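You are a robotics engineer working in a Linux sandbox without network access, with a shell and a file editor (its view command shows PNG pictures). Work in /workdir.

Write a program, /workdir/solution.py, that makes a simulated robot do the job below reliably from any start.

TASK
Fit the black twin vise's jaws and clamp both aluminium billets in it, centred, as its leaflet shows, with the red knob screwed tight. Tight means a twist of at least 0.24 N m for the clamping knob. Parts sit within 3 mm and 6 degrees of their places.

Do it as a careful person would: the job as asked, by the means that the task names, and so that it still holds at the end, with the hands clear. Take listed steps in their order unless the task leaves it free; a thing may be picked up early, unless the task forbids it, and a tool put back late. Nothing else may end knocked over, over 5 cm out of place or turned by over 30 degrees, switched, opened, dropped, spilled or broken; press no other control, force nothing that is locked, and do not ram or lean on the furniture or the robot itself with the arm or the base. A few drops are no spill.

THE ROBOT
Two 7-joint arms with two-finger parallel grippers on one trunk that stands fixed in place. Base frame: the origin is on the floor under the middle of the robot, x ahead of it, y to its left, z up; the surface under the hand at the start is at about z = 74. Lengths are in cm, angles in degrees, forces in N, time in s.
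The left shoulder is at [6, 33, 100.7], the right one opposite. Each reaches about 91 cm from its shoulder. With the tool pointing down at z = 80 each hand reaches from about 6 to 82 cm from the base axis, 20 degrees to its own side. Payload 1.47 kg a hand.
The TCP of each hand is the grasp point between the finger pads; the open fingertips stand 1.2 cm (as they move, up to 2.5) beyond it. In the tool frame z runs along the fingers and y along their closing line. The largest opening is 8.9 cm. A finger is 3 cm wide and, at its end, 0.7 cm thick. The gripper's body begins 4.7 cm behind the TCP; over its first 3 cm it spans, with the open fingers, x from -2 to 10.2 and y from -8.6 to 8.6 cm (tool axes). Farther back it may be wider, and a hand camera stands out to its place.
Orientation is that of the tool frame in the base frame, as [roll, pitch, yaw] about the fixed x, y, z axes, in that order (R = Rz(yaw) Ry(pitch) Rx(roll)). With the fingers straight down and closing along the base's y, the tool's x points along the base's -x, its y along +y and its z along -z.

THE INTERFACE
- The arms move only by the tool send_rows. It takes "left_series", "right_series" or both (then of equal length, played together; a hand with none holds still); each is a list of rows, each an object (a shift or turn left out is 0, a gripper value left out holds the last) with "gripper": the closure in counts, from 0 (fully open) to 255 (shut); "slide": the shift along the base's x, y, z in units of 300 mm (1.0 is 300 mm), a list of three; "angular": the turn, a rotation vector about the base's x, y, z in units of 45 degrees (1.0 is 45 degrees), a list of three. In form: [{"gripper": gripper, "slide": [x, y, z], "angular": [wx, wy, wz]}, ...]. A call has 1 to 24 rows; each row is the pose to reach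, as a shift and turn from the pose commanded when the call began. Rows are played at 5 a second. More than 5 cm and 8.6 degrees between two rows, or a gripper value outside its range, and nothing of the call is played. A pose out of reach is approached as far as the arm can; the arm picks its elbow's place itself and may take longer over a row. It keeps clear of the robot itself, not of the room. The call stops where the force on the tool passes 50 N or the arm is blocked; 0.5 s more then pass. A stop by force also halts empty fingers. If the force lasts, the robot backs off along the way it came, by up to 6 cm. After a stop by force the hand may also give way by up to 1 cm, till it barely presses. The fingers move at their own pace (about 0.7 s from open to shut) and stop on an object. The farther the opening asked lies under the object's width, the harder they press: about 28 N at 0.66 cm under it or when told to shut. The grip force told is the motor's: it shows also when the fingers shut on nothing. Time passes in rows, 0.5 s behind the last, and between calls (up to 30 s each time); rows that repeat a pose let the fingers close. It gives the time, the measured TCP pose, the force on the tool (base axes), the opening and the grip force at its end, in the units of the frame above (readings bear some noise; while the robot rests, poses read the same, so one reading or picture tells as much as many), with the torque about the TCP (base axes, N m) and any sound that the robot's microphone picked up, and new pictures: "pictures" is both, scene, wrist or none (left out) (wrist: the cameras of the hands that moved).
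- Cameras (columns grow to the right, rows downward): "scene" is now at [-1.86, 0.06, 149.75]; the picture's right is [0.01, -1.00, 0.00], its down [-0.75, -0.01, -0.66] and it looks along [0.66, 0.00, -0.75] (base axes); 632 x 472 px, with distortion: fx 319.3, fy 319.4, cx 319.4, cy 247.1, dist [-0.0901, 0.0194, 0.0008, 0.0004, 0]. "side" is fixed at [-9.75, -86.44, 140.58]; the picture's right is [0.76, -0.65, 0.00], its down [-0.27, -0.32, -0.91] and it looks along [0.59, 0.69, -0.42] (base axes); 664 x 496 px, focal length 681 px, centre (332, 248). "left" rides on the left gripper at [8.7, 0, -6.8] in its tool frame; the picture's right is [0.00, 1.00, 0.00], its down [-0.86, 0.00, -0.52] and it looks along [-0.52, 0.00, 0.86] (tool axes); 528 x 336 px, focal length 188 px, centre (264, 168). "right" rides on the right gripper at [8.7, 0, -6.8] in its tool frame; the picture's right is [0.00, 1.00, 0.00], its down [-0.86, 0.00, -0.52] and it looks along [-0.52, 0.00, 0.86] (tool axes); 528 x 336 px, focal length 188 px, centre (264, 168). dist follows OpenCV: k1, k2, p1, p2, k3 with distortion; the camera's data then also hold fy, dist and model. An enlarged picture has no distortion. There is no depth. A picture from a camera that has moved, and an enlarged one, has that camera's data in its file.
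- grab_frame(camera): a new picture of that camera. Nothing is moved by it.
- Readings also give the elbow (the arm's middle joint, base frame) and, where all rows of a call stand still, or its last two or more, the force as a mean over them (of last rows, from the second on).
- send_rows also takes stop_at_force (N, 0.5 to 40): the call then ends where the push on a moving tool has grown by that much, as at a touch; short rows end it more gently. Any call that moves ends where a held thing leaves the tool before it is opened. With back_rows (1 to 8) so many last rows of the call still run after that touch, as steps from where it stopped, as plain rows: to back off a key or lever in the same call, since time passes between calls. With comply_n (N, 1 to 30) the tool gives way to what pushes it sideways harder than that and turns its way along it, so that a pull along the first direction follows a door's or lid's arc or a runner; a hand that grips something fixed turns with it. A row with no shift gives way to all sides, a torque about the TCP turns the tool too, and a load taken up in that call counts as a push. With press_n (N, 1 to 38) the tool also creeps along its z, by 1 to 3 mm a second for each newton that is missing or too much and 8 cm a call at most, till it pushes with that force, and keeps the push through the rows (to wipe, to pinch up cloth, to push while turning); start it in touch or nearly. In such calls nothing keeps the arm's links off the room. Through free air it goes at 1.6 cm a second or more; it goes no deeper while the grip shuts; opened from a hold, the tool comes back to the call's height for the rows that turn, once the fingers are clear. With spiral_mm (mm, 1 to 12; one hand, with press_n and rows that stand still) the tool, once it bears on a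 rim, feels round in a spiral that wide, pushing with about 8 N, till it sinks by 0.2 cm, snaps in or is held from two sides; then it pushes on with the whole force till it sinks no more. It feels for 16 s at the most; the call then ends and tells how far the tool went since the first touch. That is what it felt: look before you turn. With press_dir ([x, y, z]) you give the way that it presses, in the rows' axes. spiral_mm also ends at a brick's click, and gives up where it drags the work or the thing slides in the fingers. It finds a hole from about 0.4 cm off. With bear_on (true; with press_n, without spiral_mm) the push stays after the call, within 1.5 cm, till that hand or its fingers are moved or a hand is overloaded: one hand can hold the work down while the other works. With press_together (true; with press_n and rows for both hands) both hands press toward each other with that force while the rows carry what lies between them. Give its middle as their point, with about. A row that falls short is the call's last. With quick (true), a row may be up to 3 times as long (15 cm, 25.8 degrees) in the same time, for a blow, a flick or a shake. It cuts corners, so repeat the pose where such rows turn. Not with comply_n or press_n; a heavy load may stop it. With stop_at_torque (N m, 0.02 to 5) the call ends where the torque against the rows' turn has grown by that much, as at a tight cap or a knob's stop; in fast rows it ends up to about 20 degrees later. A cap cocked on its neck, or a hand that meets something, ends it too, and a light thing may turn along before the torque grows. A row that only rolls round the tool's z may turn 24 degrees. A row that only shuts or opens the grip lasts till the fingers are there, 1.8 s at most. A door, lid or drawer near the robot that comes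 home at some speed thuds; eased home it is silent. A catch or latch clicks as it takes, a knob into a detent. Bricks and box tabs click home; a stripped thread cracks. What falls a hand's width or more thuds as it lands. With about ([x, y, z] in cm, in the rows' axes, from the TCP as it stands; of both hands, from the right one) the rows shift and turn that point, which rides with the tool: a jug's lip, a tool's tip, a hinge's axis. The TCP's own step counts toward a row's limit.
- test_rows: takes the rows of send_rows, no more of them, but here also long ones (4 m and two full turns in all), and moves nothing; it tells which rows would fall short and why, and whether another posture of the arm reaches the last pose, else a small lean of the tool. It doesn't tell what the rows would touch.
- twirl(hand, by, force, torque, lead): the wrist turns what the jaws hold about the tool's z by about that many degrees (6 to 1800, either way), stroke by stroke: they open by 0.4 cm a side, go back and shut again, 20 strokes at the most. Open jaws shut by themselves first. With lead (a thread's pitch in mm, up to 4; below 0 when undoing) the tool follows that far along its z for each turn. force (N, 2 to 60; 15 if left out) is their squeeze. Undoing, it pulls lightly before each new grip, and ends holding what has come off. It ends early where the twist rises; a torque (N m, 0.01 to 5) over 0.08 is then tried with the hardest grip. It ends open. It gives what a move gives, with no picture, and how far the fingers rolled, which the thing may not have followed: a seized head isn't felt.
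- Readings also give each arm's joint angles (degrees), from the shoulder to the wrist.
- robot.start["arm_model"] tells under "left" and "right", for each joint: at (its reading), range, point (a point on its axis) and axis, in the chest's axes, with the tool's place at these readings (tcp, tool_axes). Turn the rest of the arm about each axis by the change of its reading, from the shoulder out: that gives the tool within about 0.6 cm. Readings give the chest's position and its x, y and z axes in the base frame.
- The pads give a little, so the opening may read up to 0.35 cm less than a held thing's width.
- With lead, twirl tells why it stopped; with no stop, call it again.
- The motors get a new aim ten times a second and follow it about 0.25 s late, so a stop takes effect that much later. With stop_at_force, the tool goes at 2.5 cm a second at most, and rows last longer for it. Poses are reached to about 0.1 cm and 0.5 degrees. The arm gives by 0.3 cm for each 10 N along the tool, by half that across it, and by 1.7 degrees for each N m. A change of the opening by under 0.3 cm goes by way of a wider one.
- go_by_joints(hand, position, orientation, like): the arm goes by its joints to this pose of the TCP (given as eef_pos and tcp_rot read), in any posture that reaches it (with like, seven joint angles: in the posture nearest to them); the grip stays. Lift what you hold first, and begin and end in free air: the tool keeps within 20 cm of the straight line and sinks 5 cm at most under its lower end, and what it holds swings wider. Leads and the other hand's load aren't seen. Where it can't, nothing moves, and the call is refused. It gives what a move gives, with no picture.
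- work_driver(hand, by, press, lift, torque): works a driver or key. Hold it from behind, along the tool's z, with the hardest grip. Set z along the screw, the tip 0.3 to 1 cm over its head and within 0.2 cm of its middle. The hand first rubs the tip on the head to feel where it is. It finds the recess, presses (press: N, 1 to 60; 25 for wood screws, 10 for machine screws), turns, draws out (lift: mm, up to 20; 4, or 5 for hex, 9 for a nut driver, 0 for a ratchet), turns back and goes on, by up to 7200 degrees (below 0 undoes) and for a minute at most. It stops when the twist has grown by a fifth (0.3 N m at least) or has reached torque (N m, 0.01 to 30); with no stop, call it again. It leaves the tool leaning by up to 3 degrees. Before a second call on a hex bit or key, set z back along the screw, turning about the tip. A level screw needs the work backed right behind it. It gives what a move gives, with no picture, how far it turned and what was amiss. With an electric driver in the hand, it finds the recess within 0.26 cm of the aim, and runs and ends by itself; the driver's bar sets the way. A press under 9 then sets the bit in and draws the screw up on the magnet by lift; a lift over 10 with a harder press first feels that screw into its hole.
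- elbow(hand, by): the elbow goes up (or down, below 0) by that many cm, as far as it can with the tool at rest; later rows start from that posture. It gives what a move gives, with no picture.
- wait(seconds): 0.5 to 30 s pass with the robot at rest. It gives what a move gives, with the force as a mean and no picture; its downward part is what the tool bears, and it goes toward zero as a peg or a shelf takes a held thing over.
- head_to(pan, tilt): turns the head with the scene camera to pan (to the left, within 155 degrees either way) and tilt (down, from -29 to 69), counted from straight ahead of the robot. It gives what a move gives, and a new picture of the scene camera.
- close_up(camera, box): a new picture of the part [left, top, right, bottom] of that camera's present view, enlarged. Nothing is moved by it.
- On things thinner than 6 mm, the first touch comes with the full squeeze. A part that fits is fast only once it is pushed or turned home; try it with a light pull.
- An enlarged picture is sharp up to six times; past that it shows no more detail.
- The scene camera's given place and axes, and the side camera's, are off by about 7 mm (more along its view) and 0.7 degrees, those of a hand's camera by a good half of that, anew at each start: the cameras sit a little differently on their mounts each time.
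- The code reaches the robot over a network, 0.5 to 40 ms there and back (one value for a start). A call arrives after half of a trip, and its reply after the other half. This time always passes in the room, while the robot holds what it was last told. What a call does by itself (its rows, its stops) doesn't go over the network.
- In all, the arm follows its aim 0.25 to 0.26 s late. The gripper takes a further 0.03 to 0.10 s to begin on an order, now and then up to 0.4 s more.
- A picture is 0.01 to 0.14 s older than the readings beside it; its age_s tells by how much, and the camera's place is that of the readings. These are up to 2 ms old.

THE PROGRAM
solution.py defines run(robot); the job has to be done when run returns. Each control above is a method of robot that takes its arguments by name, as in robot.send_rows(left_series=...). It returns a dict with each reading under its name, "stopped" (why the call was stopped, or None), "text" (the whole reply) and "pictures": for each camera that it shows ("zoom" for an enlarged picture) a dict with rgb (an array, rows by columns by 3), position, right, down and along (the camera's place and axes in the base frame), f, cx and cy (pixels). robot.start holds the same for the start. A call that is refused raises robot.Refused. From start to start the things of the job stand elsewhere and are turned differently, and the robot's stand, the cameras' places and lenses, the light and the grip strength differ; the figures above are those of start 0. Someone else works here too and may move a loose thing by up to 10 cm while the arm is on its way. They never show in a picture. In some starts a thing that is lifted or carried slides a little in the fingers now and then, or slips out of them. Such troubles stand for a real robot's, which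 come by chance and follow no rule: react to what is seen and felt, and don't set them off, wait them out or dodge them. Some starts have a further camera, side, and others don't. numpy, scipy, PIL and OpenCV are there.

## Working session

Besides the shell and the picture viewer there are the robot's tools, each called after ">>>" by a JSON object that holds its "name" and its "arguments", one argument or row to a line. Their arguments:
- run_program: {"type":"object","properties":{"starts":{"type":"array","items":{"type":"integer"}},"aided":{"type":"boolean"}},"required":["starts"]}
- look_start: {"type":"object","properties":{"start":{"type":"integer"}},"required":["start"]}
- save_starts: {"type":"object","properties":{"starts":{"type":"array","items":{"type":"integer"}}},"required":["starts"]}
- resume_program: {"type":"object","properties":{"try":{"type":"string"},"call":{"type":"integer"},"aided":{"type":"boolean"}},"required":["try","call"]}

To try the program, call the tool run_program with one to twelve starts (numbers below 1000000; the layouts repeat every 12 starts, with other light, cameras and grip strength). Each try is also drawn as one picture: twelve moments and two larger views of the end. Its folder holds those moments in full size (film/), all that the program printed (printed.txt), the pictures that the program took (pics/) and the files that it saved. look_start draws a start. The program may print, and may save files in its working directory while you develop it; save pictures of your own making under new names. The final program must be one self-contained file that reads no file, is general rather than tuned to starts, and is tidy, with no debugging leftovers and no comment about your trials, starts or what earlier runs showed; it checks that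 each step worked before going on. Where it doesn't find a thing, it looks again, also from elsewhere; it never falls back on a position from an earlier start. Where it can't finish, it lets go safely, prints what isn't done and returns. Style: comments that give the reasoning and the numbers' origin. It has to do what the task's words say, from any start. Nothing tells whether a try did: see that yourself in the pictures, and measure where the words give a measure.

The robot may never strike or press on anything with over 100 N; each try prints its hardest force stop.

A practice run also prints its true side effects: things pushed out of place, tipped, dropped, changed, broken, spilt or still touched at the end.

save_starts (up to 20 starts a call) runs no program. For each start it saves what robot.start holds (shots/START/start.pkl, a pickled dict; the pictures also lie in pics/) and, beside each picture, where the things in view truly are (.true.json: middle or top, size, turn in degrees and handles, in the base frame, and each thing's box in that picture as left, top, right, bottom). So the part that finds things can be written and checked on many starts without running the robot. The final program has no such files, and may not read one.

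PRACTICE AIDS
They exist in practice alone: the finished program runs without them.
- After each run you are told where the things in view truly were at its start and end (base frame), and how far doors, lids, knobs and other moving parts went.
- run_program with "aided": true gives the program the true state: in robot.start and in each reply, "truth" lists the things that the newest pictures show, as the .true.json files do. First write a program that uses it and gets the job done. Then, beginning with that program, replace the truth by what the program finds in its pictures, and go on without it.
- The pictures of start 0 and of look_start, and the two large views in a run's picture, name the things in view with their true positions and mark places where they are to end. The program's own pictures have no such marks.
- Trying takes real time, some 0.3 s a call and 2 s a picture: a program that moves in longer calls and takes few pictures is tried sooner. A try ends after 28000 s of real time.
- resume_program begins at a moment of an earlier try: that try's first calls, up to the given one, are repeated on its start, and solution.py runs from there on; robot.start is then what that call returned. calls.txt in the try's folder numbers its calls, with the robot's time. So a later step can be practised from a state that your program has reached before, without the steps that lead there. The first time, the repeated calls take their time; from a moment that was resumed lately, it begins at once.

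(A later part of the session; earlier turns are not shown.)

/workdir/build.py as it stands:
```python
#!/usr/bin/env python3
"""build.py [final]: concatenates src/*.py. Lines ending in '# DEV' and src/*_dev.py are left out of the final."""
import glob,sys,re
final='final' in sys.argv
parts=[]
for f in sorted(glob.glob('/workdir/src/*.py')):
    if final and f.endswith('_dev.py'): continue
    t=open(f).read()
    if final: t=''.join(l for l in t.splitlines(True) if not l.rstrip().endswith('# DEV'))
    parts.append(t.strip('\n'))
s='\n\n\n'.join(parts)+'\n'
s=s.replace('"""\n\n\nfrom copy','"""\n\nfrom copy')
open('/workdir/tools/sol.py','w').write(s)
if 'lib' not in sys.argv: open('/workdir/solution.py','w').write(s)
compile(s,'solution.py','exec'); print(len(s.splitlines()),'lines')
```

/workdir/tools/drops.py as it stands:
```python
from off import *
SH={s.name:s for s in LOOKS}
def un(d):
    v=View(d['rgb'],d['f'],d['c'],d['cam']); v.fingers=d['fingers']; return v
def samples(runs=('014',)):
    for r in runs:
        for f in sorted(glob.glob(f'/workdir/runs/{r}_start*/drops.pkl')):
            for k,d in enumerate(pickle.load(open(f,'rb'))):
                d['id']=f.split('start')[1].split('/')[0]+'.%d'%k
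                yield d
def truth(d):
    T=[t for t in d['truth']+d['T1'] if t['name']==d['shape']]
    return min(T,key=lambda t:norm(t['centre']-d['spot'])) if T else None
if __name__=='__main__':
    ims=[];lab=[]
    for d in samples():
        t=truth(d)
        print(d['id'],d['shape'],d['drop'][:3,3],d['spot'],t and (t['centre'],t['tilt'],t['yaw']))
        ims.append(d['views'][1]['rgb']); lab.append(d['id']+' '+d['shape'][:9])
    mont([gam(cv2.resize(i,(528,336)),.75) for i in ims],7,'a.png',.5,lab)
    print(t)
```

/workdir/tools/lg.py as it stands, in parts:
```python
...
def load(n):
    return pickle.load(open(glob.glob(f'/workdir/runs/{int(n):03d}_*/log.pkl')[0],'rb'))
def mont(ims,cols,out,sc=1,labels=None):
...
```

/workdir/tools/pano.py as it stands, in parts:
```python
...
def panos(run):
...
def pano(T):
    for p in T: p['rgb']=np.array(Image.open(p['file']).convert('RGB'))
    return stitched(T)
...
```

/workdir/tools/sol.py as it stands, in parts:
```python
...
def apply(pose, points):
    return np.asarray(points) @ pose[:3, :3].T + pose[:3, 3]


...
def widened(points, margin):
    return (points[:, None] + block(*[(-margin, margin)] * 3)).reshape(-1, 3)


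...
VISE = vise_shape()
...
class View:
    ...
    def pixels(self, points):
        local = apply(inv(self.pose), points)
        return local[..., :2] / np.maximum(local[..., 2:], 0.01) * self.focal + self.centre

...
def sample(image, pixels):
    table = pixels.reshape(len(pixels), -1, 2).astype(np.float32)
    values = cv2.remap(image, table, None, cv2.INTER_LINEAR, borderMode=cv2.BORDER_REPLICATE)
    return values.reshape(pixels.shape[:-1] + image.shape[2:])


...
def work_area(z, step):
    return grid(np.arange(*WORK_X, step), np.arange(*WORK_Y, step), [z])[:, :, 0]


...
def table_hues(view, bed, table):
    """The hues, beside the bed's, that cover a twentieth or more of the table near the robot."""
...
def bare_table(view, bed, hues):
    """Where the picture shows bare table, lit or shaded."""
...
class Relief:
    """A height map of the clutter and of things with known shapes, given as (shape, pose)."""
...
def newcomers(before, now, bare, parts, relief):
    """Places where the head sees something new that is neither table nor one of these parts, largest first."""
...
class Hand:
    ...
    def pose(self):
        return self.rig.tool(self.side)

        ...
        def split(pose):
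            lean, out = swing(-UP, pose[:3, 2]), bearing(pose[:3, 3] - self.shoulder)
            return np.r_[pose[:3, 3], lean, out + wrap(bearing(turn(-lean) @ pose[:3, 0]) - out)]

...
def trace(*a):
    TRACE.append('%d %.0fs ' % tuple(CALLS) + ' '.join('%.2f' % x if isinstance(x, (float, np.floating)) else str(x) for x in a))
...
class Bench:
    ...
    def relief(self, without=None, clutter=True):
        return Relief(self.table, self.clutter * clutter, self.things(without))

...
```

```bash
cd /workdir && cat src/60_grasps.py src/70_robot.py src/75_dev.py
```

```text
# ---------------------------------------------------------------------------
# Choosing grasps
# ---------------------------------------------------------------------------

FULL_GAP = 8.9
SLACK = 0.9        # how much wider than a part the fingers come and go
SQUEEZE = 1.0      # how much narrower than a part they are told to be: their full force
PAD = (1.6, 4.0)   # half width and length
ARM_REACH = 63.8   # shoulder to wrist joint, 1 cm short of the stretched arm
CAMERA_MOUNT = frame((8.65, 0, -6.78), turn((0, -31.15, 0)) @ turn((0, 0, 90)))


def tip_length(gap):
    """How far the fingertips stand beyond the TCP: the fingers swing on links 5.5 cm long."""
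    return np.sqrt(5.5 ** 2 - (gap / 2 - 0.9) ** 2) - 3.0


def hand_shape(gap, slack=0.0):
    """The room that the hand takes, in the tool frame, as it opens from gap by slack."""
    shape, tip, inner, outer = Shape("hand"), tip_length(gap), gap / 2, (gap + slack) / 2
    for side in (-1, 1):
        def layer(width, thickness, back):
            return block((-width, width), (side * inner, side * (outer + thickness)), [tip - back])

        shape.lump(layer(PAD[0], 0.7, 0), layer(1.0, 1.4, 0.4), layer(PAD[0], 1.9, 4.0),
                   layer(PAD[0], 1.9, 5.5), layer(0.9, 3.3, 5.5), layer(0.9, 4.2, 7.5))
    shape.lump(oblong(2.6, 5.2, -4.7), oblong(3.6, 5.2, -9))
    shape.lump(block((7.5, 11.2), (-1.6, 1.6), (-9, -6.1)))    # camera
    shape.lump(block((-5.5, -3), (-1.8, 1.8), (-13, -8.8)))    # box on the back
    return shape


def arm_stretch(tools, shoulder):
    """For tool poses: the wrist joint's distance from the shoulder, and the last joint's angle.

    The wrist joint lies 24.7 cm behind the TCP and 7.6 cm beside the tool's axis (arm_model); the last
    joint reads 0 with the camera facing away from the shoulder.
    """
    x, y, z, place = (tools[..., :3, k] for k in range(4))
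    out = place - 24.7 * z - shoulder
    ahead, aside, along = ((out * axis).sum(-1) for axis in (x, y, z))
    return np.hypot(along, np.hypot(ahead, aside) - 7.6), np.degrees(np.arctan2(aside, ahead))


class Grasps:
    """Ways to hold a shape: the tool's poses in the part's frame, the widths held and their costs."""

    # By the ends, both pads bear fully. Across, a ledge or a slope leaves them less.
    ACROSS = {FIXED: 1.5, SLIDING: 5.0, BILLET: 0.0, WEDGE: 0.5, KNOB: 0.0}
    # The soft pads also hold a part that is a little askew, and each 5 degrees reach 2 cm farther.
    CANTS = (0, -4, 4, -8, 8)

    def __init__(self, shape):
        self.shape, self.hands = shape, {}
        skin = shape.skin(0.2)
        cants = [(frame(axes=turn((cant, 0, 0))), 0.08 * cant ** 2) for cant in self.CANTS]
        rows = []
        for axis in (0, 2) if shape is KNOB else (0, 1, 2):
            depths = skin[:, axis]
            width = round(np.ptp(depths), 1)
            faces = skin[depths > depths.max() - 0.25], skin[depths < depths.min() + 0.25]
            centre = shape.middle if axis == 2 else np.r_[shape.middle[:2], np.mean([face[:, 2].mean() for face in faces])]
            extra = self.ACROSS[shape] * (axis != 1)
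            self.hands[width] = hand_shape(width, SLACK).skin(0.6).astype(np.float32)
            # A part's twins give the grasps that are left out here.
            ways = (1, -1) if SAME_AFTER[shape] == 360 or (axis == 2 and shape is not BILLET) else (1,)
            around = SAME_AFTER[shape] if axis == 2 or shape is BILLET else 360
            for way, lean in product(ways, range(0, around, 10)):
                closing = way * np.eye(3)[axis]
                ahead = turn(closing * lean) @ -np.eye(3)[0 if axis == 2 else 2]
                axes = np.c_[np.cross(closing, ahead), closing, ahead]
                local = [(face - centre) @ axes for face in faces]
                nearest = ((skin - centre) @ ahead).min()
                for aside, tip in product(span(0 if shape is KNOB else 1.5, 0.5), np.arange(-2, 2, 0.25)):
                    # Skin points on the pads, at 0.04 square cm each.
                    area = 0.04 * min(((abs(face[:, 0] - aside) < PAD[0]) & (face[:, 2] < tip)
                                       & (face[:, 2] > tip - PAD[1])).sum() for face in local)
                    back = tip - tip_length(width)
                    if area > 1.4 and back - nearest < 3.8:  # the palm is 4.7 cm behind the TCP
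                        pose = frame(centre + axes @ (aside, 0, back), axes)
                        cost = extra + 8 / area + 8 * (area < 2.5) + abs(aside) + 2 * max(0.4 - tip, 0)
                        rows += [(pose @ cant, width, cost + price) for cant, price in cants]
        self.poses, self.widths, self.costs = map(np.array, zip(*rows))

    def pruned(self, possible):
        """The square grasps, and those canted ones that are possible where the square one is not."""
        possible = possible.reshape(-1, len(self.CANTS))
        kept = ((possible & ~possible[:, :1]) | (np.array(self.CANTS) == 0)).ravel()
        few = copy(self)
        few.poses, few.widths, few.costs = self.poses[kept], self.widths[kept], self.costs[kept]
        return few

    def only(self, pose, gap):
        """The one grasp that a hand already has."""
        one = copy(self)
        one.poses, one.costs = pose[None], np.zeros(1)
        one.widths = self.widths[[np.abs(self.widths - gap).argmin()]]
        return one

    def at(self, pose, rise, relief, shoulders):
        """What each grasp costs each hand more with the part at this pose; infinite if it cannot be."""
        tools = pose @ self.poses
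        lean = slant(-tools[:, :3, 2].T)
        costs = []
        for shoulder in shoulders:
            stretch, roll = arm_stretch(raised(tools, rise), shoulder)
            cost = 0.5 * np.maximum(stretch - ARM_REACH + 1.5, 0) + np.maximum(abs(roll) - 120, 0) / 30
            costs.append(np.where((stretch < ARM_REACH) & (abs(roll) < 155) & (lean < 56), cost, np.inf))
        # Leaning costs, and more so with the camera on the low side, where it sees little.
        common = (lean / 30) ** 2 + 2 * np.maximum(-tools[:, 2, 0], 0)
        for width, skin in self.hands.items():
            reached = np.flatnonzero((self.widths == width) & np.isfinite(costs).any(0))
            for first in range(0, len(reached), 200):
                tried = reached[first:first + 200]
                moves = tools[tried, :3].astype(np.float32)
                points = (moves[:, :, :3] @ skin.T + moves[:, :, 3:]).transpose(0, 2, 1)
                # Margins of one, three and six times the error in a measured place.
                for margin, above, price in ((0.15, 0.2, np.inf), (0.4, 0.3, 4.0), (0.9, 0.3, 1.0)):
                    common[tried] += np.where(relief.lack(points, margin) > -above, price, 0)
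        return costs + common


class Stop:
    """A place for a part, which the hand reaches from rise above, and what each grasp costs there."""

    def __init__(self, grasps, pose, rise, relief, shoulders, seat=None):
        self.seat, self.poses = seat, [pose @ twin for twin in twins(grasps.shape)]
        costs = [grasps.at(like, rise, relief, shoulders) for like in self.poses]
        self.costs, self.choice = np.min(costs, 0), np.argmin(costs, 0)


class Leg:
    """The best way for one hand to bring a part from one stop to another, from which the rest costs onward."""

    def __init__(self, grasps, start, end, onward):
        costs = grasps.costs + start.costs + end.costs
        best = self.hand, index = np.unravel_index(costs.argmin(), costs.shape)
        self.start, self.end = start.poses[start.choice[best]], end.poses[end.choice[best]]
        self.grasp, self.width, self.seat = grasps.poses[index], grasps.widths[index], end.seat
        self.cost = costs[best] + 0.08 * norm((self.end - self.start)[:2, 3]) + onward
# ---------------------------------------------------------------------------
# The robot
# ---------------------------------------------------------------------------

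def given_pose(picture):
    axes = np.c_[picture["right"], picture["down"], picture["along"]]
    return frame(picture["position"], Rotation.from_matrix(axes).as_matrix())


class Rig:
    """The robot's controls, its newest readings and its cameras."""

    def __init__(self, robot):
        self.robot, self.readings = robot, dict(robot.start)
        self.calibration = Calibration({"scene": np.eye(4), "left": CAMERA_MOUNT, "right": CAMERA_MOUNT})

    def call(self, control, **arguments):
        reply = getattr(self.robot, control)(**arguments)
        self.readings.update(reply)
        return reply

    def tool(self, side):
        axes = Rotation.from_euler("xyz", self.readings[side + "_tcp_rot"], degrees=True).as_matrix()
        return frame(self.readings[side + "_eef_pos"], axes)

    def gap(self, side):
        return self.readings[side + "_finger_gap"]

    def view(self, camera, box=None):
        if box is None:
            picture = self.call("grab_frame", camera=camera)["pictures"][camera]
        else:
            picture = self.call("close_up", camera=camera, box=[int(edge) for edge in box])["pictures"]["zoom"]
        if camera == "scene":
            carrier, fingers = given_pose(picture), []
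        else:
            carrier = self.tool(camera)
            fingers = hand_shape(self.gap(camera)).lumps_at(carrier)[:3]
        return View(picture["rgb"], picture["f"], (picture["cx"], picture["cy"]),
                    carrier @ self.calibration.mounts[camera], fingers)

    def close_up(self, camera, whole, points):
        """The points enlarged, by no more than the six times that stay sharp."""
        low, high = whole.box(points, 4)
        size = np.maximum(high - low, whole.size // 5)
        low = np.clip((low + high - size) // 2, 0, whole.size - size)
        return self.view(camera, np.r_[low, low + size])

    def panorama(self):
        """The work area from the head, put together from close-ups."""
        whole = self.view("scene")
        low, high = whole.box(block(WORK_X, WORK_Y, [TABLE_Z]), 0)
        size = whole.size * 2 // 11
        counts = np.ceil((high - low) / (size - 4)).astype(int)
        corners = grid(*map(np.linspace, low, high - size, counts)).reshape(-1, 2)
        tiles = [self.view("scene", np.r_[corner, corner + size]) for corner in corners]
        focal = tiles[0].focal
        centre = np.max([tile.centre * focal / tile.focal for tile in tiles], 0)
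        extent = np.max([centre + (tile.size - tile.centre) * focal / tile.focal for tile in tiles], 0)
        rgb = np.zeros((int(extent[1]), int(extent[0]), 3), np.uint8)
        for tile in tiles:
            scale = focal / tile.focal
            cv2.warpAffine(tile.rgb, np.c_[np.eye(2) * scale, centre - scale * tile.centre],
                           rgb.shape[1::-1], rgb, borderMode=cv2.BORDER_TRANSPARENT)
        return View(rgb, focal, centre + 0.5, tiles[0].pose)


def pointing_down(place, yaw, lean=0.0, toward=0.0):
    """A tool pose with the camera toward yaw and the fingers leaning toward a bearing."""
    return frame(place, turn(turn(UP * toward) @ (0, -lean, 0)) @ turn(UP * yaw) @ np.diag([1, -1, -1]))


class Hand:
    """One arm. aim is the pose last commanded, from which rows count."""

    POSTURE = (-20, -22.5, -12, 125, -5, 77, 4.5)  # joint angles when parked, elbow up

    def __init__(self, rig, side):
        self.rig, self.side, self.aim = rig, side, rig.tool(side)
        chest = frame(rig.readings["chest position"], np.transpose(rig.readings["chest axes"]))
        self.shoulder = apply(chest, rig.readings["arm_model"][side]["point"][0])
        self.outward = np.sign(self.shoulder[1] - chest[1, 3])
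        # Beside the trunk, high over the table's edge and out of the head's sight.
        self.home = pointing_down(self.shoulder + (30, 21 * self.outward, 4.3), 35 * self.outward)
        self.load, self.held = None, None  # the shape in the fingers, and its pose in the tool frame
        self.gap_asked = FULL_GAP

    @property
    def pose(self):
        return self.rig.tool(self.side)

    @property
    def gap(self):
        return self.rig.gap(self.side)

    @property
    def holding(self):
        return self.load is not None and self.gap > self.gap_asked + SQUEEZE / 2

    @property
    def parked(self):
        return norm(offset(self.aim, self.home)) < 0.5

    def look(self, points, margin):
        """A close-up of the points and of what lies within margin of them."""
        return self.rig.close_up(self.side, self.rig.view(self.side), widened(points, margin))

    def send(self, rows, **options):
        reply = self.rig.call("send_rows", **{self.side + "_series": rows}, **options)
        return reply["stopped"] or ("out of reach" if "out of reach" in reply["text"] else None)

    def grip(self, gap):
        self.gap_asked = gap
        self.send([{"gripper": round(255 * float(np.clip(1 - gap / FULL_GAP, 0, 1)))}])

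    def play(self, poses, **options):
        """Goes through the poses; returns why it stopped, or None."""
        for first in range(0, len(poses), 20):  # 20 rows turn less than half a turn
            batch = poses[first:first + 20]
            steps = [offset(self.aim, pose) for pose in batch]
            stopped = self.send([{"slide": (step[:3] / 30).tolist(), "angular": (step[3:] / 45).tolist()}
                                 for step in steps], **options)
            if stopped:
                # The command then lies on the rows' line, as far along as the tool got.
                line = [nudged(start, offset(start, end) * share)
                        for start, end in zip([self.aim] + batch, batch) for share in np.linspace(0, 1, 30)]
                self.aim = min(line, key=lambda pose: norm(offset(pose, self.pose) / np.repeat([1, 10], 3)))
                return stopped
            self.aim = batch[-1]
        return None

    def path(self, start, goal, stride):
        """Poses along a straight line, turning the way that keeps the last joint off its limit."""
        def split(pose):
            lean, out = swing(-UP, pose[:3, 2]), bearing(pose[:3, 3] - self.shoulder)
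            return np.r_[pose[:3, 3], lean, out + wrap(bearing(turn(-lean) @ pose[:3, 0]) - out)]

        first, last = split(start), split(goal)
        change = last - first
        count = int(max(norm(change[:3]) / stride, (norm(change[3:6]) + abs(change[6])) / 7.5)) + 1
        return [frame(row[:3], turn(row[3:6])) @ pointing_down((0, 0, 0), row[6])
                for row in np.linspace(first, last, count + 1)[1:]]

    def follow(self, poses):
        stopped = self.play(poses)
        if stopped:
            raise Setback(f"the {self.side} arm stopped: {stopped}")

    def go(self, goal, stride=3.5):
        self.follow([self.drawn_in(pose) for pose in self.path(self.aim, goal, stride)])

    def rise(self, height):
        self.go(raised(self.aim, height), 1.5)

    def feel(self, goal, force, stride=0.4):
        """Goes slowly toward the goal; tells whether a touch of this force ended the move."""
        return self.play(self.path(self.aim, goal, stride), stop_at_force=force) is not None

    def feel_round(self):
        """Presses down lightly and circles, 3 mm wide at most, till the load drops into its guide."""
        self.send([{}] * 3, press_n=10, spiral_mm=3, press_dir=[0, 0, -1])
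        self.aim = self.pose

    def release(self):
        self.grip(self.gap + SLACK)
        self.load = None
        self.rise(5)

    def drawn_in(self, pose):
        """The pose, moved toward the shoulder if the arm would be too short for it."""
        out = (pose[:3, 3] - self.shoulder) * [1, 1, 0]
        short = max(arm_stretch(pose, self.shoulder)[0] - ARM_REACH - 0.5, 0)
        return frame(-1.1 * short * out / norm(out)) @ pose

    def travel(self, goal, relief, above=3.0):
        """Goes straight to the goal, but as much higher as it takes to pass over everything."""
        skin = hand_shape(self.gap).skin(1.2)
        if self.load:
            skin, above = np.r_[skin, apply(self.held, self.load.skin(1.2))], 1.2
        poses = [self.aim] + self.path(self.aim, goal, 1.5 if self.load else 3.0)
        for _ in range(2):  # raising a pose costs reach, and drawing it in may call for raising it
            poses = [self.drawn_in(pose) for pose in poses]
            heights = np.array([pose[2, 3] for pose in poses])
            needs = heights + relief.lack(np.array([apply(pose, skin) for pose in poses]), 1.5) + above
            # The arm lags by a row and cuts corners: be up a row early, and make one hump of all.
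            needs = np.maximum(ndimage.maximum_filter1d(needs, 3), heights)
            needs = np.minimum(np.maximum.accumulate(needs), np.maximum.accumulate(needs[::-1])[::-1])
            poses = [raised(pose, lift) for pose, lift in zip(poses, needs - heights)]
        if norm(offset(self.aim, poses[0])) > 0.1:
            self.go(poses[0], 1.5)
        self.follow([pose for start, end in zip(poses, poses[1:]) for pose in self.path(start, end, 3.5)])
        if norm(offset(self.aim, goal)) > 0.01:
            self.go(goal, 1.5)

    def park(self, relief=None):
        if self.parked:
            return
        if relief:
            self.travel(self.home, relief)
        else:
            self.go(self.home)
        # The elbow wanders over many moves, and the reach with it.
        if np.abs(np.subtract(self.rig.readings[self.side + "_joint angles"], self.POSTURE)).max() > 25:
            self.rig.call("go_by_joints", hand=self.side, position=self.home[:3, 3].tolist(),
                          orientation=[180, 0, float(bearing(self.home[:, 0]))], like=list(self.POSTURE))
import pickle, time
np.set_printoptions(suppress=True, precision=2, linewidth=200)
TRACE, OVER, KEEP, CALLS = [], [], [], [0, 0.0]
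def trace(*a):
    TRACE.append('%d %.0fs ' % tuple(CALLS) + ' '.join('%.2f' % x if isinstance(x, (float, np.floating)) else str(x) for x in a))
def overlay(v, fit, cover, hand=None):
    im = (255 * (v.rgb / 255.) ** .75).astype(np.uint8)
    P, runs, n = edges_in_sight(v, fit.shape, fit.pose, cover)
    for a, r in zip(v.pixels(apply(fit.pose, P)), runs):
        cv2.line(im, tuple(((a - r * .2) * 16).astype(int)), tuple(((a + r * .2) * 16).astype(int)), (0, 255, 0), 1, cv2.LINE_AA, 4)
    im = cv2.resize(im, (528, 336))
    cv2.putText(im, '#%d ' % len(OVER) + TRACE[-1][:24], (3, 16), 0, .6, (0, 255, 255), 1)
    OVER.append(im); KEEP.append(dict(rgb=v.rgb, f=v.focal, c=v.centre + .5, cam=v.pose, shape=fit.shape.name, pose=fit.pose, cover=cover, tag=TRACE[-1], args=fit.args, truth=getattr(fit, 'truth', None), tool=hand and hand.pose))
_fit = Fit.__init__
def _fit2(self, views, shape, guess, play, reach, cover=(), axes=np.eye(3)):
    _fit(self, views, shape, guess, play, reach, cover, axes); self.args = (guess, play, reach, axes)
Fit.__init__ = _fit2
_call = Rig.call
def _call2(self, control, **k):
    r = _call(self, control, **k); CALLS[0] += 1; CALLS[1] = self.readings['t']
    if r.get('stopped') and 'as was asked' not in r['stopped']: trace('STOP', control, r['stopped'])
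    for l in r['text'].splitlines():
        if any(w in l.lower() for w in ('sound', 'heard', 'click', 'thud', 'short', 'slid', 'slip', 'left the')): trace('TEXT', l[:200])
    return r
Rig.call = _call2
STATE = []
def dev_state(bench):
    STATE.append(dict(call=CALLS[0], vise=bench.vise, clutter=bench.clutter, beds=dict(bench.beds), mounts=dict(bench.rig.calibration.mounts), loose=[(p.shape.name, p.pose) for p in bench.loose], filled=[(s.shape.name, s.pose) for s in bench.filled]))
def dev_force(hand):
    return np.array(hand.rig.readings[hand.side + "_wrist_force"])
def dev_save():
    open('trace.txt', 'w').write('\n'.join(TRACE) + '\n')
    pickle.dump(dict(over=OVER, keep=KEEP, state=STATE, hunts=HUNTS), open('dev.pkl', 'wb'))
def dev_truth(job, fit):
    c = apply(fit.pose, (fit.shape.corners.max(0) + fit.shape.corners.min(0)) / 2)
    T = [t for t in job.rig.readings.get('truth') or [] if t['name'] == fit.shape.name]
    if not T: return ''
    t = fit.truth = min(T, key=lambda t: norm(t['centre'] - c))
    return 'err %s tilt %s/%.0f' % (c - t['centre'], t['tilt'], slant(fit.pose[:3, 2]))
HUNTS = []
def dev_hunt(bench, views, fit, place):
    dev_state(bench)
    for v in views[1:3]: overlay(v, fit, bench.lumps())
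    HUNTS.append(dict(shape=fit.shape.name, state=STATE[-1], spot=place, truth=bench.rig.readings.get('truth'), T1=[], pose=fit.pose, share=fit.share, views=[dict(rgb=v.rgb, f=v.focal, c=v.centre + .5, cam=v.pose, fingers=v.fingers) for v in views]))
DROPS = 3
def dev_start(job):
    if not DROPS: return
    rng = np.random.default_rng(int(abs(job.rig.robot.start['left_eef_pos'][0]) * 100))
    chosen = set(rng.permutation(8)[:DROPS].tolist())
    follow, travel, insert = Hand.follow, Hand.travel, Job.insert
    armed = [False]
    def insert2(self, hand, seat, pose):
        k = len(self.bench.filled); armed[0] = k in chosen; chosen.discard(k)
        insert(self, hand, seat, pose)
    def follow2(self, poses):
        if armed[0] and norm((poses[-1] - self.aim)[:2, 3]) > 3:
            armed[0] = False
            k = int(rng.uniform(.25, 1) * len(poses)); j = max(k - 4, 0)
            if j: follow(self, poses[:j])
            batch = poses[j:k + 2]; g = round(255 * max(1 - (self.gap + 1) / FULL_GAP, 0))
            rows = [{"slide": (s[:3] / 30).tolist(), "angular": (s[3:] / 45).tolist()} for s in (offset(self.aim, p) for p in batch)]
            for r in rows[k - j:]: r['gripper'] = g
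            self.send(rows); self.aim = batch[-1]
            trace('INJECT', self.load.name, (self.pose @ self.held)[:3, 3])
            self.grip(self.gap_asked)
            raise Setback('injected ' + self.load.name)
        follow(self, poses)
    Hand.follow, Job.insert = follow2, insert2
```

```bash
cd /workdir && cat tools/pano.py tools/ed.py tools/lg.py; ls runs | tail -8; for s in 121 122 124 125; do echo == $s; grep -n "INJECT\|SETBACK\|hunt" runs/015_start$s/trace.txt | cut -c1-220 | head -24; done
```

```text
from drops import *
import json,os
def panos(run):
    F=sorted(glob.glob(f'/workdir/runs/{run}/pics/*_zoom.json'),key=lambda f:int(os.path.basename(f).split('_')[0])); G=[];last=-9
    for f in F:
        j=json.load(open(f)); n=int(os.path.basename(f).split('_')[0])
        if j['position'][2]<140: continue
        j['file']=f[:-4]+'png'; j['n']=n
        if n!=last+1: G.append([])
        G[-1].append(j); last=n
    return G
def pano(T):
    for p in T: p['rgb']=np.array(Image.open(p['file']).convert('RGB'))
    return stitched(T)
def at(run,call):
    d=pickle.load(open(f'/workdir/runs/{run}/dev.pkl','rb')); st=[s for s in d['state'] if s['call']>=call][0]
    G=panos(run); a=pano(G[0]); b=pano([g for g in G if g[-1]['n']<=call][-1])
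    for v in a,b: v.pose=v.pose@st['mounts']['scene']
    return a,b,st,d
def edit(p,*pairs):
    p='/workdir/src/'+p; s=open(p).read()
    for pair in pairs:
        if len(pair)==2:
            assert s.count(pair[0])==1,(p,pair[0],s.count(pair[0])); s=s.replace(*pair)
        else:
            a=s.index(pair[0]); b=s.index(pair[1],a) if pair[1] else len(s); s=s[:a]+pair[2]+s[b:]
    open(p,'w').write(s)
import pickle,numpy as np,cv2,glob
from PIL import Image
def load(n):
    return pickle.load(open(glob.glob(f'/workdir/runs/{int(n):03d}_*/log.pkl')[0],'rb'))
def mont(ims,cols,out,sc=1,labels=None):
    ims=[cv2.resize(np.ascontiguousarray(i),None,fx=sc,fy=sc,interpolation=cv2.INTER_AREA if sc<1 else cv2.INTER_CUBIC) for i in ims]
    ims=[np.dstack([i]*3) if i.ndim==2 else i for i in ims]
    w=max(i.shape[1] for i in ims);h=max(i.shape[0] for i in ims)
    M=np.zeros((h*((len(ims)+cols-1)//cols),w*cols,3),np.uint8)
    for k,i in enumerate(ims):
        i=i.copy()
        if labels is not None: cv2.putText(i,str(labels[k]),(3,14),0,0.45,(0,255,255),1)
        M[(k//cols)*h:(k//cols)*h+i.shape[0],(k%cols)*w:(k%cols)*w+i.shape[1]]=i
    Image.fromarray(M).save('/workdir/v/'+out)
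def gam(i,g=0.6): return (255*(i/255.)**g).astype(np.uint8)
def load2(n,s): return pickle.load(open(f'/workdir/runs/{int(n):03d}_start{s}/log.pkl','rb'))
014_start127
014_start129
015_start120
015_start121
015_start122
015_start123
015_start124
015_start125
== 121
84:139 149s INJECT fixed jaw [63.74  5.94 82.99]
85:140 150s SETBACK injected fixed jaw [('fixed jaw', [44.4, 11.9, 75.8], 90)]
104:175 179s hunt fixed jaw [ 98.25  51.75 102.93] 0.00 [101.    54.25  77.8 ] err [56.6  42.35  2.  ] tilt 90/110
105:197 230s hunt fixed jaw [ 98.5   49.5  102.93] 0.00 [101.25  51.75  77.8 ] err [56.85 39.85  2.  ] tilt 90/110
106:221 288s hunt fixed jaw [76.48 -6.02 75.93] 0.37 [73.43 -7.6  77.28] err [ 5.43  4.1  -3.82] tilt 0/89
107:242 344s hunt fixed jaw [76.49 -0.02 75.93] 0.46 [73.33 -1.6  77.15] err [ 5.33 10.1  -3.95] tilt 0/88
108:262 402s hunt fixed jaw [ 76.47 -12.02  75.93] 0.28 [ 75.69 -11.45  76.63] err [ 7.69  0.25 -4.47] tilt 0/133
109:281 456s hunt fixed jaw [76.5   5.98 75.93] 0.29 [73.24  4.55 76.66] err [ 5.24 16.25 -4.44] tilt 0/92
110:298 510s hunt fixed jaw [67.98 -6.01 81.93] 0.43 [67.42 -8.92 81.44] err [-0.58  2.78  0.34] tilt 0/123
111:314 562s hunt fixed jaw [67.99 -0.01 81.93] 0.39 [65.69 -3.39 81.34] err [-2.31  8.31  0.24] tilt 0/123
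112:331 616s hunt fixed jaw [ 67.97 -12.01  81.93] 0.40 [68.55 -8.85 81.9 ] err [0.55 2.85 0.8 ] tilt 0/56
113:346 666s hunt fixed jaw [68.    5.99 81.93] 0.34 [67.33  9.48 77.34] err [-0.67 21.18 -3.76] tilt 0/91
115:363 721s SETBACK no fixed jaw is to be found [('fixed jaw', [44.4, 11.9, 75.8], 90)]
134:398 751s hunt fixed jaw [ 98.5   46.75 102.93] 0.00 [101.75  45.25  77.86] err [33.75 56.95 -3.24] tilt 0/89
135:420 799s hunt fixed jaw [ 98.5   49.75 102.93] 0.00 [102.    49.25  75.57] err [57.6  37.35 -0.23] tilt 90/127
136:444 852s hunt fixed jaw [76.48 -6.02 75.93] 0.36 [73.37 -7.47 77.19] err [ 5.37  4.23 -3.91] tilt 0/89
137:465 909s hunt fixed jaw [76.49 -0.02 75.93] 0.46 [73.34 -1.54 77.26] err [ 5.34 10.16 -3.84] tilt 0/88
138:485 966s hunt fixed jaw [ 76.47 -12.02  75.93] 0.31 [ 80.29 -11.11  78.45] err [12.29  0.59 -2.65] tilt 0/123
139:504 1021s hunt fixed jaw [76.5   5.98 75.93] 0.25 [73.16  6.53 77.11] err [ 5.16 18.23 -3.99] tilt 0/83
140:521 1076s hunt fixed jaw [67.98 -6.01 81.93] 0.45 [67.43 -8.87 81.33] err [-0.57  2.83  0.23] tilt 0/124
141:537 1128s hunt fixed jaw [67.99 -0.01 81.93] 0.40 [65.67 -3.53 81.3 ] err [-2.33  8.17  0.2 ] tilt 0/122
142:554 1182s hunt fixed jaw [ 67.97 -12.01  81.93] 0.38 [67.08 -8.63 82.7 ] err [-0.92  3.07  1.6 ] tilt 0/23
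143:569 1233s hunt fixed jaw [68.    5.99 81.93] 0.45 [67.33  9.26 77.54] err [-0.67 20.96 -3.56] tilt 0/85
144:569 1233s SETBACK no fixed jaw is to be found [('fixed jaw', [44.4, 11.9, 75.8], 90)]
== 122
65:99 114s SETBACK the fingers did not close on the fixed jaw as they should []
157:186 215s INJECT sliding jaw [69.32 -9.87 83.29]
158:187 216s SETBACK injected sliding jaw [('sliding jaw', [69.4, -6.8, 81.9], 14)]
177:219 246s hunt sliding jaw [ 98.25  46.5  102.86] 0.00 [101.75  50.    77.55] err [41.85 27.8   2.45] tilt 0/108
178:241 294s hunt sliding jaw [ 98.25  48.5  102.86] 0.00 [101.5   49.75  75.51] err [41.6  27.55  0.41] tilt 0/29
179:264 346s hunt sliding jaw [76.88 -7.92 74.96] 0.33 [75.09 -7.85 75.92] err [ 5.69 -1.05 -5.98] tilt 14/124
180:285 401s hunt sliding jaw [76.08 29.34 74.96] 0.42 [78.95 32.32 75.71] err [19.05 10.12  0.61] tilt 0/154
181:303 453s hunt sliding jaw [65.54 29.31 74.96] 0.47 [63.18 32.02 74.9 ] err [ 3.28  9.82 -0.2 ] tilt 0/10
182:319 502s hunt sliding jaw [65.56 38.65 74.96] 0.50 [65.64 38.45 75.05] err [ 5.74 16.25 -0.05] tilt 0/14
183:336 553s hunt sliding jaw [62.68 35.94 74.96] 0.50 [65.74 38.46 75.01] err [ 5.84 16.26 -0.09] tilt 0/15
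184:359 611s hunt sliding jaw [76.53 -5.99 75.86] 0.38 [75.09 -7.9  76.05] err [ 5.69 -1.1  -5.85] tilt 14/123
185:380 666s hunt sliding jaw [76.53  0.01 75.86] 0.31 [73.25  1.37 76.88] err [ 3.85  8.17 -5.02] tilt 14/73
186:399 723s hunt sliding jaw [ 76.53 -11.99  75.86] 0.37 [73.52 -8.58 77.25] err [ 4.12 -1.78 -4.65] tilt 14/17
187:418 779s hunt sliding jaw [76.53  6.01 75.86] 0.28 [73.62  5.   75.85] err [ 4.22 11.8  -6.05] tilt 14/50
188:435 834s hunt sliding jaw [68.03 -5.99 81.86] 0.71 [69.46 -6.84 81.95] err [ 0.06 -0.04  0.05] tilt 14/14
258:564 1032s INJECT aluminium billet [69.88  9.01 83.36]
259:565 1033s SETBACK injected aluminium billet [('aluminium billet', [67.7, 19.0, 75.7], 180)]
270:597 1060s hunt aluminium billet [ 98.25  46.5  102.86] 0.00 [101.5   47.75  78.33] err [33.8  28.75  2.63] tilt 180/105
271:619 1100s hunt aluminium billet [ 98.25  48.5  102.86] 0.00 [101.5   49.5   78.33] err [33.8  30.5   2.63] tilt 180/105
272:634 1134s hunt aluminium billet [67.73 19.11 75.61] 0.81 [67.69 19.04 75.71] err [-0.01  0.04  0.01] tilt 180/0
300:742 1271s INJECT brass wedge [68.11 -2.99 85.94]
301:743 1272s SETBACK injected brass wedge [('aluminium billet', [68.0, 2.2, 83.1], 180)]
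305:777 1300s hunt brass wedge [ 98.25  46.5  102.86] 0.00 [101.5   49.    77.14] err [46.7  57.6   1.54] tilt 0/116
306:799 1343s hunt brass wedge [ 98.25  48.5  102.86] 0.00 [95.   51.25 77.14] err [40.2  59.85  1.54] tilt 0/116
== 124
61:102 115s SETBACK the fixed jaw did not come along []
85:127 138s hunt fixed jaw [94.   35.75 93.95] 0.50 [90.48 32.67 78.25] err [33.78 21.17  3.15] tilt 0/81
86:146 188s hunt fixed jaw [90.48 32.67 78.25] 0.49 [90.11 32.68 77.86] err [33.41 21.18  2.76] tilt 0/80
87:168 244s hunt fixed jaw [ 99.75  35.   103.45] 0.00 [102.75  32.25  77.77] err [46.05 20.75  2.67] tilt 0/64
88:183 292s hunt fixed jaw [90.75 51.75 87.95] 0.50 [89.64 50.02 75.89] err [32.94 38.52  0.79] tilt 0/157
89:197 341s hunt fixed jaw [99.75 49.   85.45] 0.39 [97.32 51.33 77.56] err [40.62 39.83  2.46] tilt 0/97
90:213 388s hunt fixed jaw [99.75 21.25 75.95] 0.32 [96.39 22.42 76.17] err [39.69 10.92  1.07] tilt 0/115
91:230 442s hunt fixed jaw [ 57.42 -16.3   75.05] 0.86 [ 57.3  -16.18  75.14] err [0.   0.02 0.04] tilt 0/1
94:235 480s SETBACK the fixed jaw is not where it was []
116:260 504s hunt fixed jaw [94.   35.75 93.95] 0.47 [90.43 33.71 78.24] err [33.73 22.21  3.14] tilt 0/105
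117:281 558s hunt fixed jaw [ 99.75  35.   103.45] 0.00 [102.25  32.    77.77] err [45.55 20.5   2.67] tilt 0/64
118:299 611s hunt fixed jaw [55.25 -9.5  75.95] 0.84 [55.67 -9.54 75.14] err [-0.03 -0.04  0.04] tilt 0/1
152:339 687s SETBACK the fixed jaw did not come along []
174:364 711s hunt fixed jaw [94.   35.75 93.95] 0.48 [90.52 33.68 78.08] err [33.32 22.18  2.98] tilt 0/105
175:385 764s hunt fixed jaw [ 99.75  35.   103.45] 0.00 [103.    31.75  77.82] err [45.8  20.25  2.72] tilt 0/110
176:400 813s hunt fixed jaw [90.75 51.75 87.95] 0.46 [89.6  50.01 76.69] err [32.4  38.51  1.59] tilt 0/133
177:414 862s hunt fixed jaw [99.75 49.   85.45] 0.38 [97.27 51.28 77.64] err [40.07 39.78  2.54] tilt 0/97
178:428 907s hunt fixed jaw [99.75 21.25 75.95] 0.34 [96.95 22.53 76.29] err [39.75 11.03  1.19] tilt 0/117
179:442 955s hunt fixed jaw [57.21 11.48 75.05] 0.83 [57.26 11.51 75.16] err [0.06 0.01 0.06] tilt 0/1
209:505 1072s INJECT sliding jaw [68.4   5.12 83.35]
210:506 1073s SETBACK injected sliding jaw [('sliding jaw', [70.8, 11.9, 78.6], 127)]
228:533 1099s hunt sliding jaw [94.   35.75 93.95] 0.50 [90.86 32.52 77.7 ] err [20.06 20.62 -0.9 ] tilt 127/93
229:554 1146s hunt sliding jaw [ 99.75  35.   103.45] 0.00 [103.25  31.5   77.68] err [32.45 19.6  -0.92] tilt 127/110
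230:569 1184s hunt sliding jaw [74.5  12.5  75.95] 0.49 [76.4  14.62 76.17] err [ 5.6   2.72 -2.43] tilt 127/97
== 125
119:165 187s SETBACK the right arm stopped: stopped in row 11 (right hand): the held thing left the tool; the commanded pose is now the measured one [('sliding jaw', [54.8, 8.3, 75.3], 90)]
138:194 214s hunt sliding jaw [99.75 24.25 75.92] 0.38 [99.85 21.31 74.84] err [45.05 13.01 -0.46] tilt 90/116
139:209 262s hunt sliding jaw [91.   51.75 87.92] 0.56 [88.08 52.45 74.76] err [33.28 44.15 -0.54] tilt 90/137
140:229 312s hunt sliding jaw [88.08 52.45 74.76] 0.52 [86.96 52.4  75.08] err [32.16 44.1  -0.22] tilt 90/97
141:251 366s hunt sliding jaw [ 99.75  44.   103.42] 0.00 [102.5   43.25  77.6 ] err [47.7  34.95  2.3 ] tilt 90/108
142:266 405s hunt sliding jaw [93.25 45.5  92.92] 0.39 [91.5  43.26 77.33] err [36.7  34.96  2.03] tilt 90/71
143:287 453s hunt sliding jaw [ 99.75  47.75 103.42] 0.00 [103.    50.25  75.75] err [48.2  41.95  0.45] tilt 90/131
144:302 494s hunt sliding jaw [54.99  8.21 75.02] 0.80 [54.81  8.28 75.23] err [ 0.01 -0.02 -0.07] tilt 90/89
152:356 627s hunt sliding jaw [53.    8.   75.52] 0.79 [53.39  8.41 75.04] err [-0.01  0.01 -0.06] tilt 0/0
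219:444 754s INJECT aluminium billet [70.24  6.73 83.4 ]
220:445 755s SETBACK injected aluminium billet [('aluminium billet', [69.0, 19.7, 75.7], 180)]
232:472 780s hunt aluminium billet [70.75 20.   75.92] 0.79 [69.04 19.66 75.71] err [ 0.04 -0.04  0.01] tilt 180/180
268:577 928s INJECT brass wedge [68.65  5.74 86.22]
269:578 929s SETBACK injected brass wedge [('aluminium billet', [68.1, 2.0, 83.1], 180), ('brass wedge', [69.2, 21.9, 75.3], 76)]
273:607 956s hunt brass wedge [68.25 21.75 75.92] 0.80 [69.16 21.85 75.21] err [-0.04 -0.05 -0.09] tilt 76/77
285:678 1072s hunt brass wedge [54.   10.   75.18] 0.73 [54.03  9.97 75.21] err [ 0.03 -0.03 -0.09] tilt 76/77
307:762 1210s INJECT clamping knob [ 70.63 -17.11  83.26]
308:763 1211s SETBACK injected clamping knob [('aluminium billet', [68.1, 2.1, 83.1], 180)]
310:790 1236s hunt clamping knob [ 71.75 -19.5   75.92] 0.85 [ 71.1  -19.44  75.91] err [ 0.   -0.04  0.11] tilt 0/1
```

```bash
cd /workdir && cat tools/drops.py | head -40; head -5 runs/015_start121/calls.txt; sed -n '140,160p' runs/015_start121/calls.txt | cut -c1-120; ls runs/015_start121/pics | grep json | sed -n '50,75p' | tr '\n' ' '; du -sh runs
```

```text
from off import *
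SH={s.name:s for s in LOOKS}
def un(d):
    v=View(d['rgb'],d['f'],d['c'],d['cam']); v.fingers=d['fingers']; return v
def samples(runs=('014',)):
    for r in runs:
        for f in sorted(glob.glob(f'/workdir/runs/{r}_start*/drops.pkl')):
            for k,d in enumerate(pickle.load(open(f,'rb'))):
                d['id']=f.split('start')[1].split('/')[0]+'.%d'%k
                yield d
def truth(d):
    T=[t for t in d['truth']+d['T1'] if t['name']==d['shape']]
    return min(T,key=lambda t:norm(t['centre']-d['spot'])) if T else None
if __name__=='__main__':
    ims=[];lab=[]
    for d in samples():
        t=truth(d)
        print(d['id'],d['shape'],d['drop'][:3,3],d['spot'],t and (t['centre'],t['tilt'],t['yaw']))
        ims.append(d['views'][1]['rgb']); lab.append(d['id']+' '+d['shape'][:9])
    mont([gam(cv2.resize(i,(528,336)),.75) for i in ims],7,'a.png',.5,lab)
    print(t)
1 3.2 s send_rows
2 7.8 s send_rows
3 10.1 s send_rows
4 10.8 s send_rows
5 15.3 s send_rows
140 149.7 s send_rows
141 150.6 s send_rows
142 151.9 s send_rows
143 156.4 s send_rows
144 158.0 s go_by_joints
145 158.1 s grab_frame
146 158.1 s close_up
147 158.1 s close_up
148 158.1 s close_up
149 158.2 s close_up
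150 158.2 s close_up
151 158.2 s close_up
152 158.2 s close_up
153 158.2 s close_up
154 158.2 s close_up
155 158.3 s close_up
156 161.3 s send_rows
157 164.9 s send_rows
158 165.7 s send_rows
159 165.7 s grab_frame
160 165.7 s close_up
084_right.json 085_zoom.json 086_zoom.json 088_right.json 089_zoom.json 090_zoom.json 093_right.json 094_zoom.json 095_zoom.json 1000_zoom.json 1002_left.json 1003_zoom.json 1005_left.json 1006_zoom.json 100_scene.json 1014_right.json 1015_zoom.json 1017_right.json 1018_zoom.json 101_zoom.json 1020_right.json 1021_zoom.json 1023_right.json 1024_zoom.json 1029_left.json 102_zoom.json 5.7G	runs
```

```bash
cd /workdir/tools && cat > n1.py <<'E'
from pano import *
def callsof(run):
    L=[l.split() for l in open(f'/workdir/runs/{run}/calls.txt')]; out=[];n=0
    for l in L+[['0','','','x']]:
        if l[3]=='close_up': n+=1; last=int(l[0])
        else:
            if n>=9: out.append(last)
            n=0
    return out
S=[]
for s in range(120,126):
    run=f'015_start{s}'; G=panos(run); C=callsof(run); d=pickle.load(open(f'/workdir/runs/{run}/dev.pkl','rb'))
    print(s,len(G),len(C),[len(g) for g in G][:5])
    if len(G)!=len(C): continue
    first=pano(G[0]); T=[l for l in open(f'/workdir/runs/{run}/trace.txt') if 'SETBACK' in l]
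    seen=0
    for g,c in zip(G,C):
        H=[h for h in d['hunts'] if c<h['state']['call']<c+30]
        sb=[l for l in T if c-22<int(l.split()[0])<c]
        if not H or (sb and 'is to be found' in sb[0]): continue
        st=H[0]['state']; b=pano(g)
        pk=lambda v:dict(rgb=v.rgb,f=v.focal,c=v.centre+.5,cam=v.pose@st['mounts']['scene'],fingers=[])
        S.append(dict(id=f'{s}.{c}',a=pk(first),b=pk(b),state=st,why=sb[0].strip() if sb else ''))
        print('  ',S[-1]['id'],S[-1]['why'][:200])
pickle.dump(S,open('news.pkl','wb'))
E
python3 ../build.py lib && python3 n1.py
```

```text
1664 lines
120 16 16 [15, 15, 15, 15, 15]
   120.137 118 123s SETBACK injected fixed jaw [('fixed jaw', [69.7, 11.3, 75.8], 90)]
   120.357 336 418s SETBACK injected sliding jaw [('sliding jaw', [60.4, 15.1, 75.3], 90)]
   120.447 
121 15 15 [10, 10, 10, 10, 10]
   121.155 140 150s SETBACK injected fixed jaw [('fixed jaw', [44.4, 11.9, 75.8], 90)]
122 15 0 [8, 8, 8, 8, 8]
123 16 16 [15, 15, 15, 15, 15]
   123.219 199 215s SETBACK injected sliding jaw [('sliding jaw', [53.1, 5.4, 75.1], 180)]
   123.580 560 837s SETBACK injected aluminium billet [('aluminium billet', [69.2, 2.5, 82.8], 39)]
124 14 0 [8, 8, 8, 8, 8]
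125 17 0 [8, 8, 8, 8, 8]
```

```bash
cd /workdir/tools && python3 - <<'E'
s=open('n1.py').read()
s=s.replace("def callsof(run):","def callsof(run,N):").replace("if n>=9: out","if n==N: out").replace("callsof(run);","callsof(run,len(G[0]));")
open('n1.py','w').write(s)
E
python3 n1.py
```

```text
120 16 16 [15, 15, 15, 15, 15]
   120.137 118 123s SETBACK injected fixed jaw [('fixed jaw', [69.7, 11.3, 75.8], 90)]
   120.357 336 418s SETBACK injected sliding jaw [('sliding jaw', [60.4, 15.1, 75.3], 90)]
   120.447 
121 15 15 [10, 10, 10, 10, 10]
   121.155 140 150s SETBACK injected fixed jaw [('fixed jaw', [44.4, 11.9, 75.8], 90)]
122 15 15 [8, 8, 8, 8, 8]
   122.199 187 216s SETBACK injected sliding jaw [('sliding jaw', [69.4, -6.8, 81.9], 14)]
   122.577 565 1033s SETBACK injected aluminium billet [('aluminium billet', [67.7, 19.0, 75.7], 180)]
   122.757 743 1272s SETBACK injected brass wedge [('aluminium billet', [68.0, 2.2, 83.1], 180)]
123 16 16 [15, 15, 15, 15, 15]
   123.219 199 215s SETBACK injected sliding jaw [('sliding jaw', [53.1, 5.4, 75.1], 180)]
   123.580 560 837s SETBACK injected aluminium billet [('aluminium billet', [69.2, 2.5, 82.8], 39)]
124 14 14 [8, 8, 8, 8, 8]
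   124.114 102 115s SETBACK the fixed jaw did not come along []
   124.247 235 480s SETBACK the fixed jaw is not where it was []
   124.351 339 687s SETBACK the fixed jaw did not come along []
   124.520 506 1073s SETBACK injected sliding jaw [('sliding jaw', [70.8, 11.9, 78.6], 127)]
   124.885 
125 17 17 [8, 8, 8, 8, 8]
   125.178 165 187s SETBACK the right arm stopped: stopped in row 11 (right hand): the held thing left the tool; the commanded pose is now the measured one [('sliding jaw', [54.8, 8.3, 75.3], 90)]
   125.458 445 755s SETBACK injected aluminium billet [('aluminium billet', [69.0, 19.7, 75.7], 180)]
   125.592 578 929s SETBACK injected brass wedge [('aluminium billet', [68.1, 2.0, 83.1], 180), ('brass wedge', [69.2, 21.9, 75.3], 76)]
   125.775 763 1211s SETBACK injected clamping knob [('aluminium billet', [68.1, 2.1, 83.1], 180)]
```

```bash
cd /workdir/tools && cat > n2.py <<'E'
from pano import *
import sol
S=pickle.load(open('news.pkl','rb')); ims=[];lab=[]
def maps(before, now, bare, parts, relief):
    unexplained = 1 - bare
    for shape, pose in parts:
        outline = cv2.convexHull(now.pixels(widened(apply(pose, shape.corners), 0.4)).astype(np.int32))
        cv2.fillConvexPoly(unexplained, outline, 0)
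    cells = work_area(0, 0.25)
    cells[..., 2] = relief.heights[relief.cells(cells)] + 2  # about where a lying part's top is
    change = norm(sample(now.tones, now.pixels(cells)) - sample(before.tones, before.pixels(cells)), axis=-1)
    return change, sample(unexplained, now.pixels(cells)), sample(now.rgb, now.pixels(cells))
for s in S:
    a,b,st=un(s['a']),un(s['b']),s['state']; table=st['vise'][2,3]-6
    hues=table_hues(a,st['beds']['scene'],table); bare=bare_table(b,st['beds']['scene'],hues)
    parts=[(SH[n],st['vise']@p) for n,p in st['filled']]+[(SH[n],p) for n,p in st['loose']]
    rel=Relief(table,st['clutter']*0,[(VISE,st['vise'])]+parts)
    print(s['id'],s['why'][s['why'].find('['):], [p.round(1).tolist() for p in newcomers(a,b,bare,parts,rel)])
    if s['id'] in sys.argv:
        c,u,rgb=maps(a,b,bare,parts,rel)
        f=lambda i:i[::-1,::-1]
        ims+=[f(gam(rgb)),f(np.dstack([np.clip(c*5,0,255),u*120,(c>25)*255]).astype(np.uint8))]; lab+=[s['id']]*2
if ims: mont(ims,2,'a.png',1.7,lab)
E
python3 n2.py 121.155 122.199 124.520
```

```text
120.137 [('fixed jaw', [69.7, 11.3, 75.8], 90)] [[68.5, 11.0, 75.9], [99.8, 33.2, 75.9], [99.8, -11.8, 75.9], [99.8, 11.8, 75.9], [99.8, -28.2, 75.9]]Traceback (most recent call last):
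  File "/workdir/tools/n2.py", line 19, in <module>
    if s['id'] in sys.argv:
                  ^^^
NameError: name 'sys' is not defined. Did you forget to import 'sys'?
```

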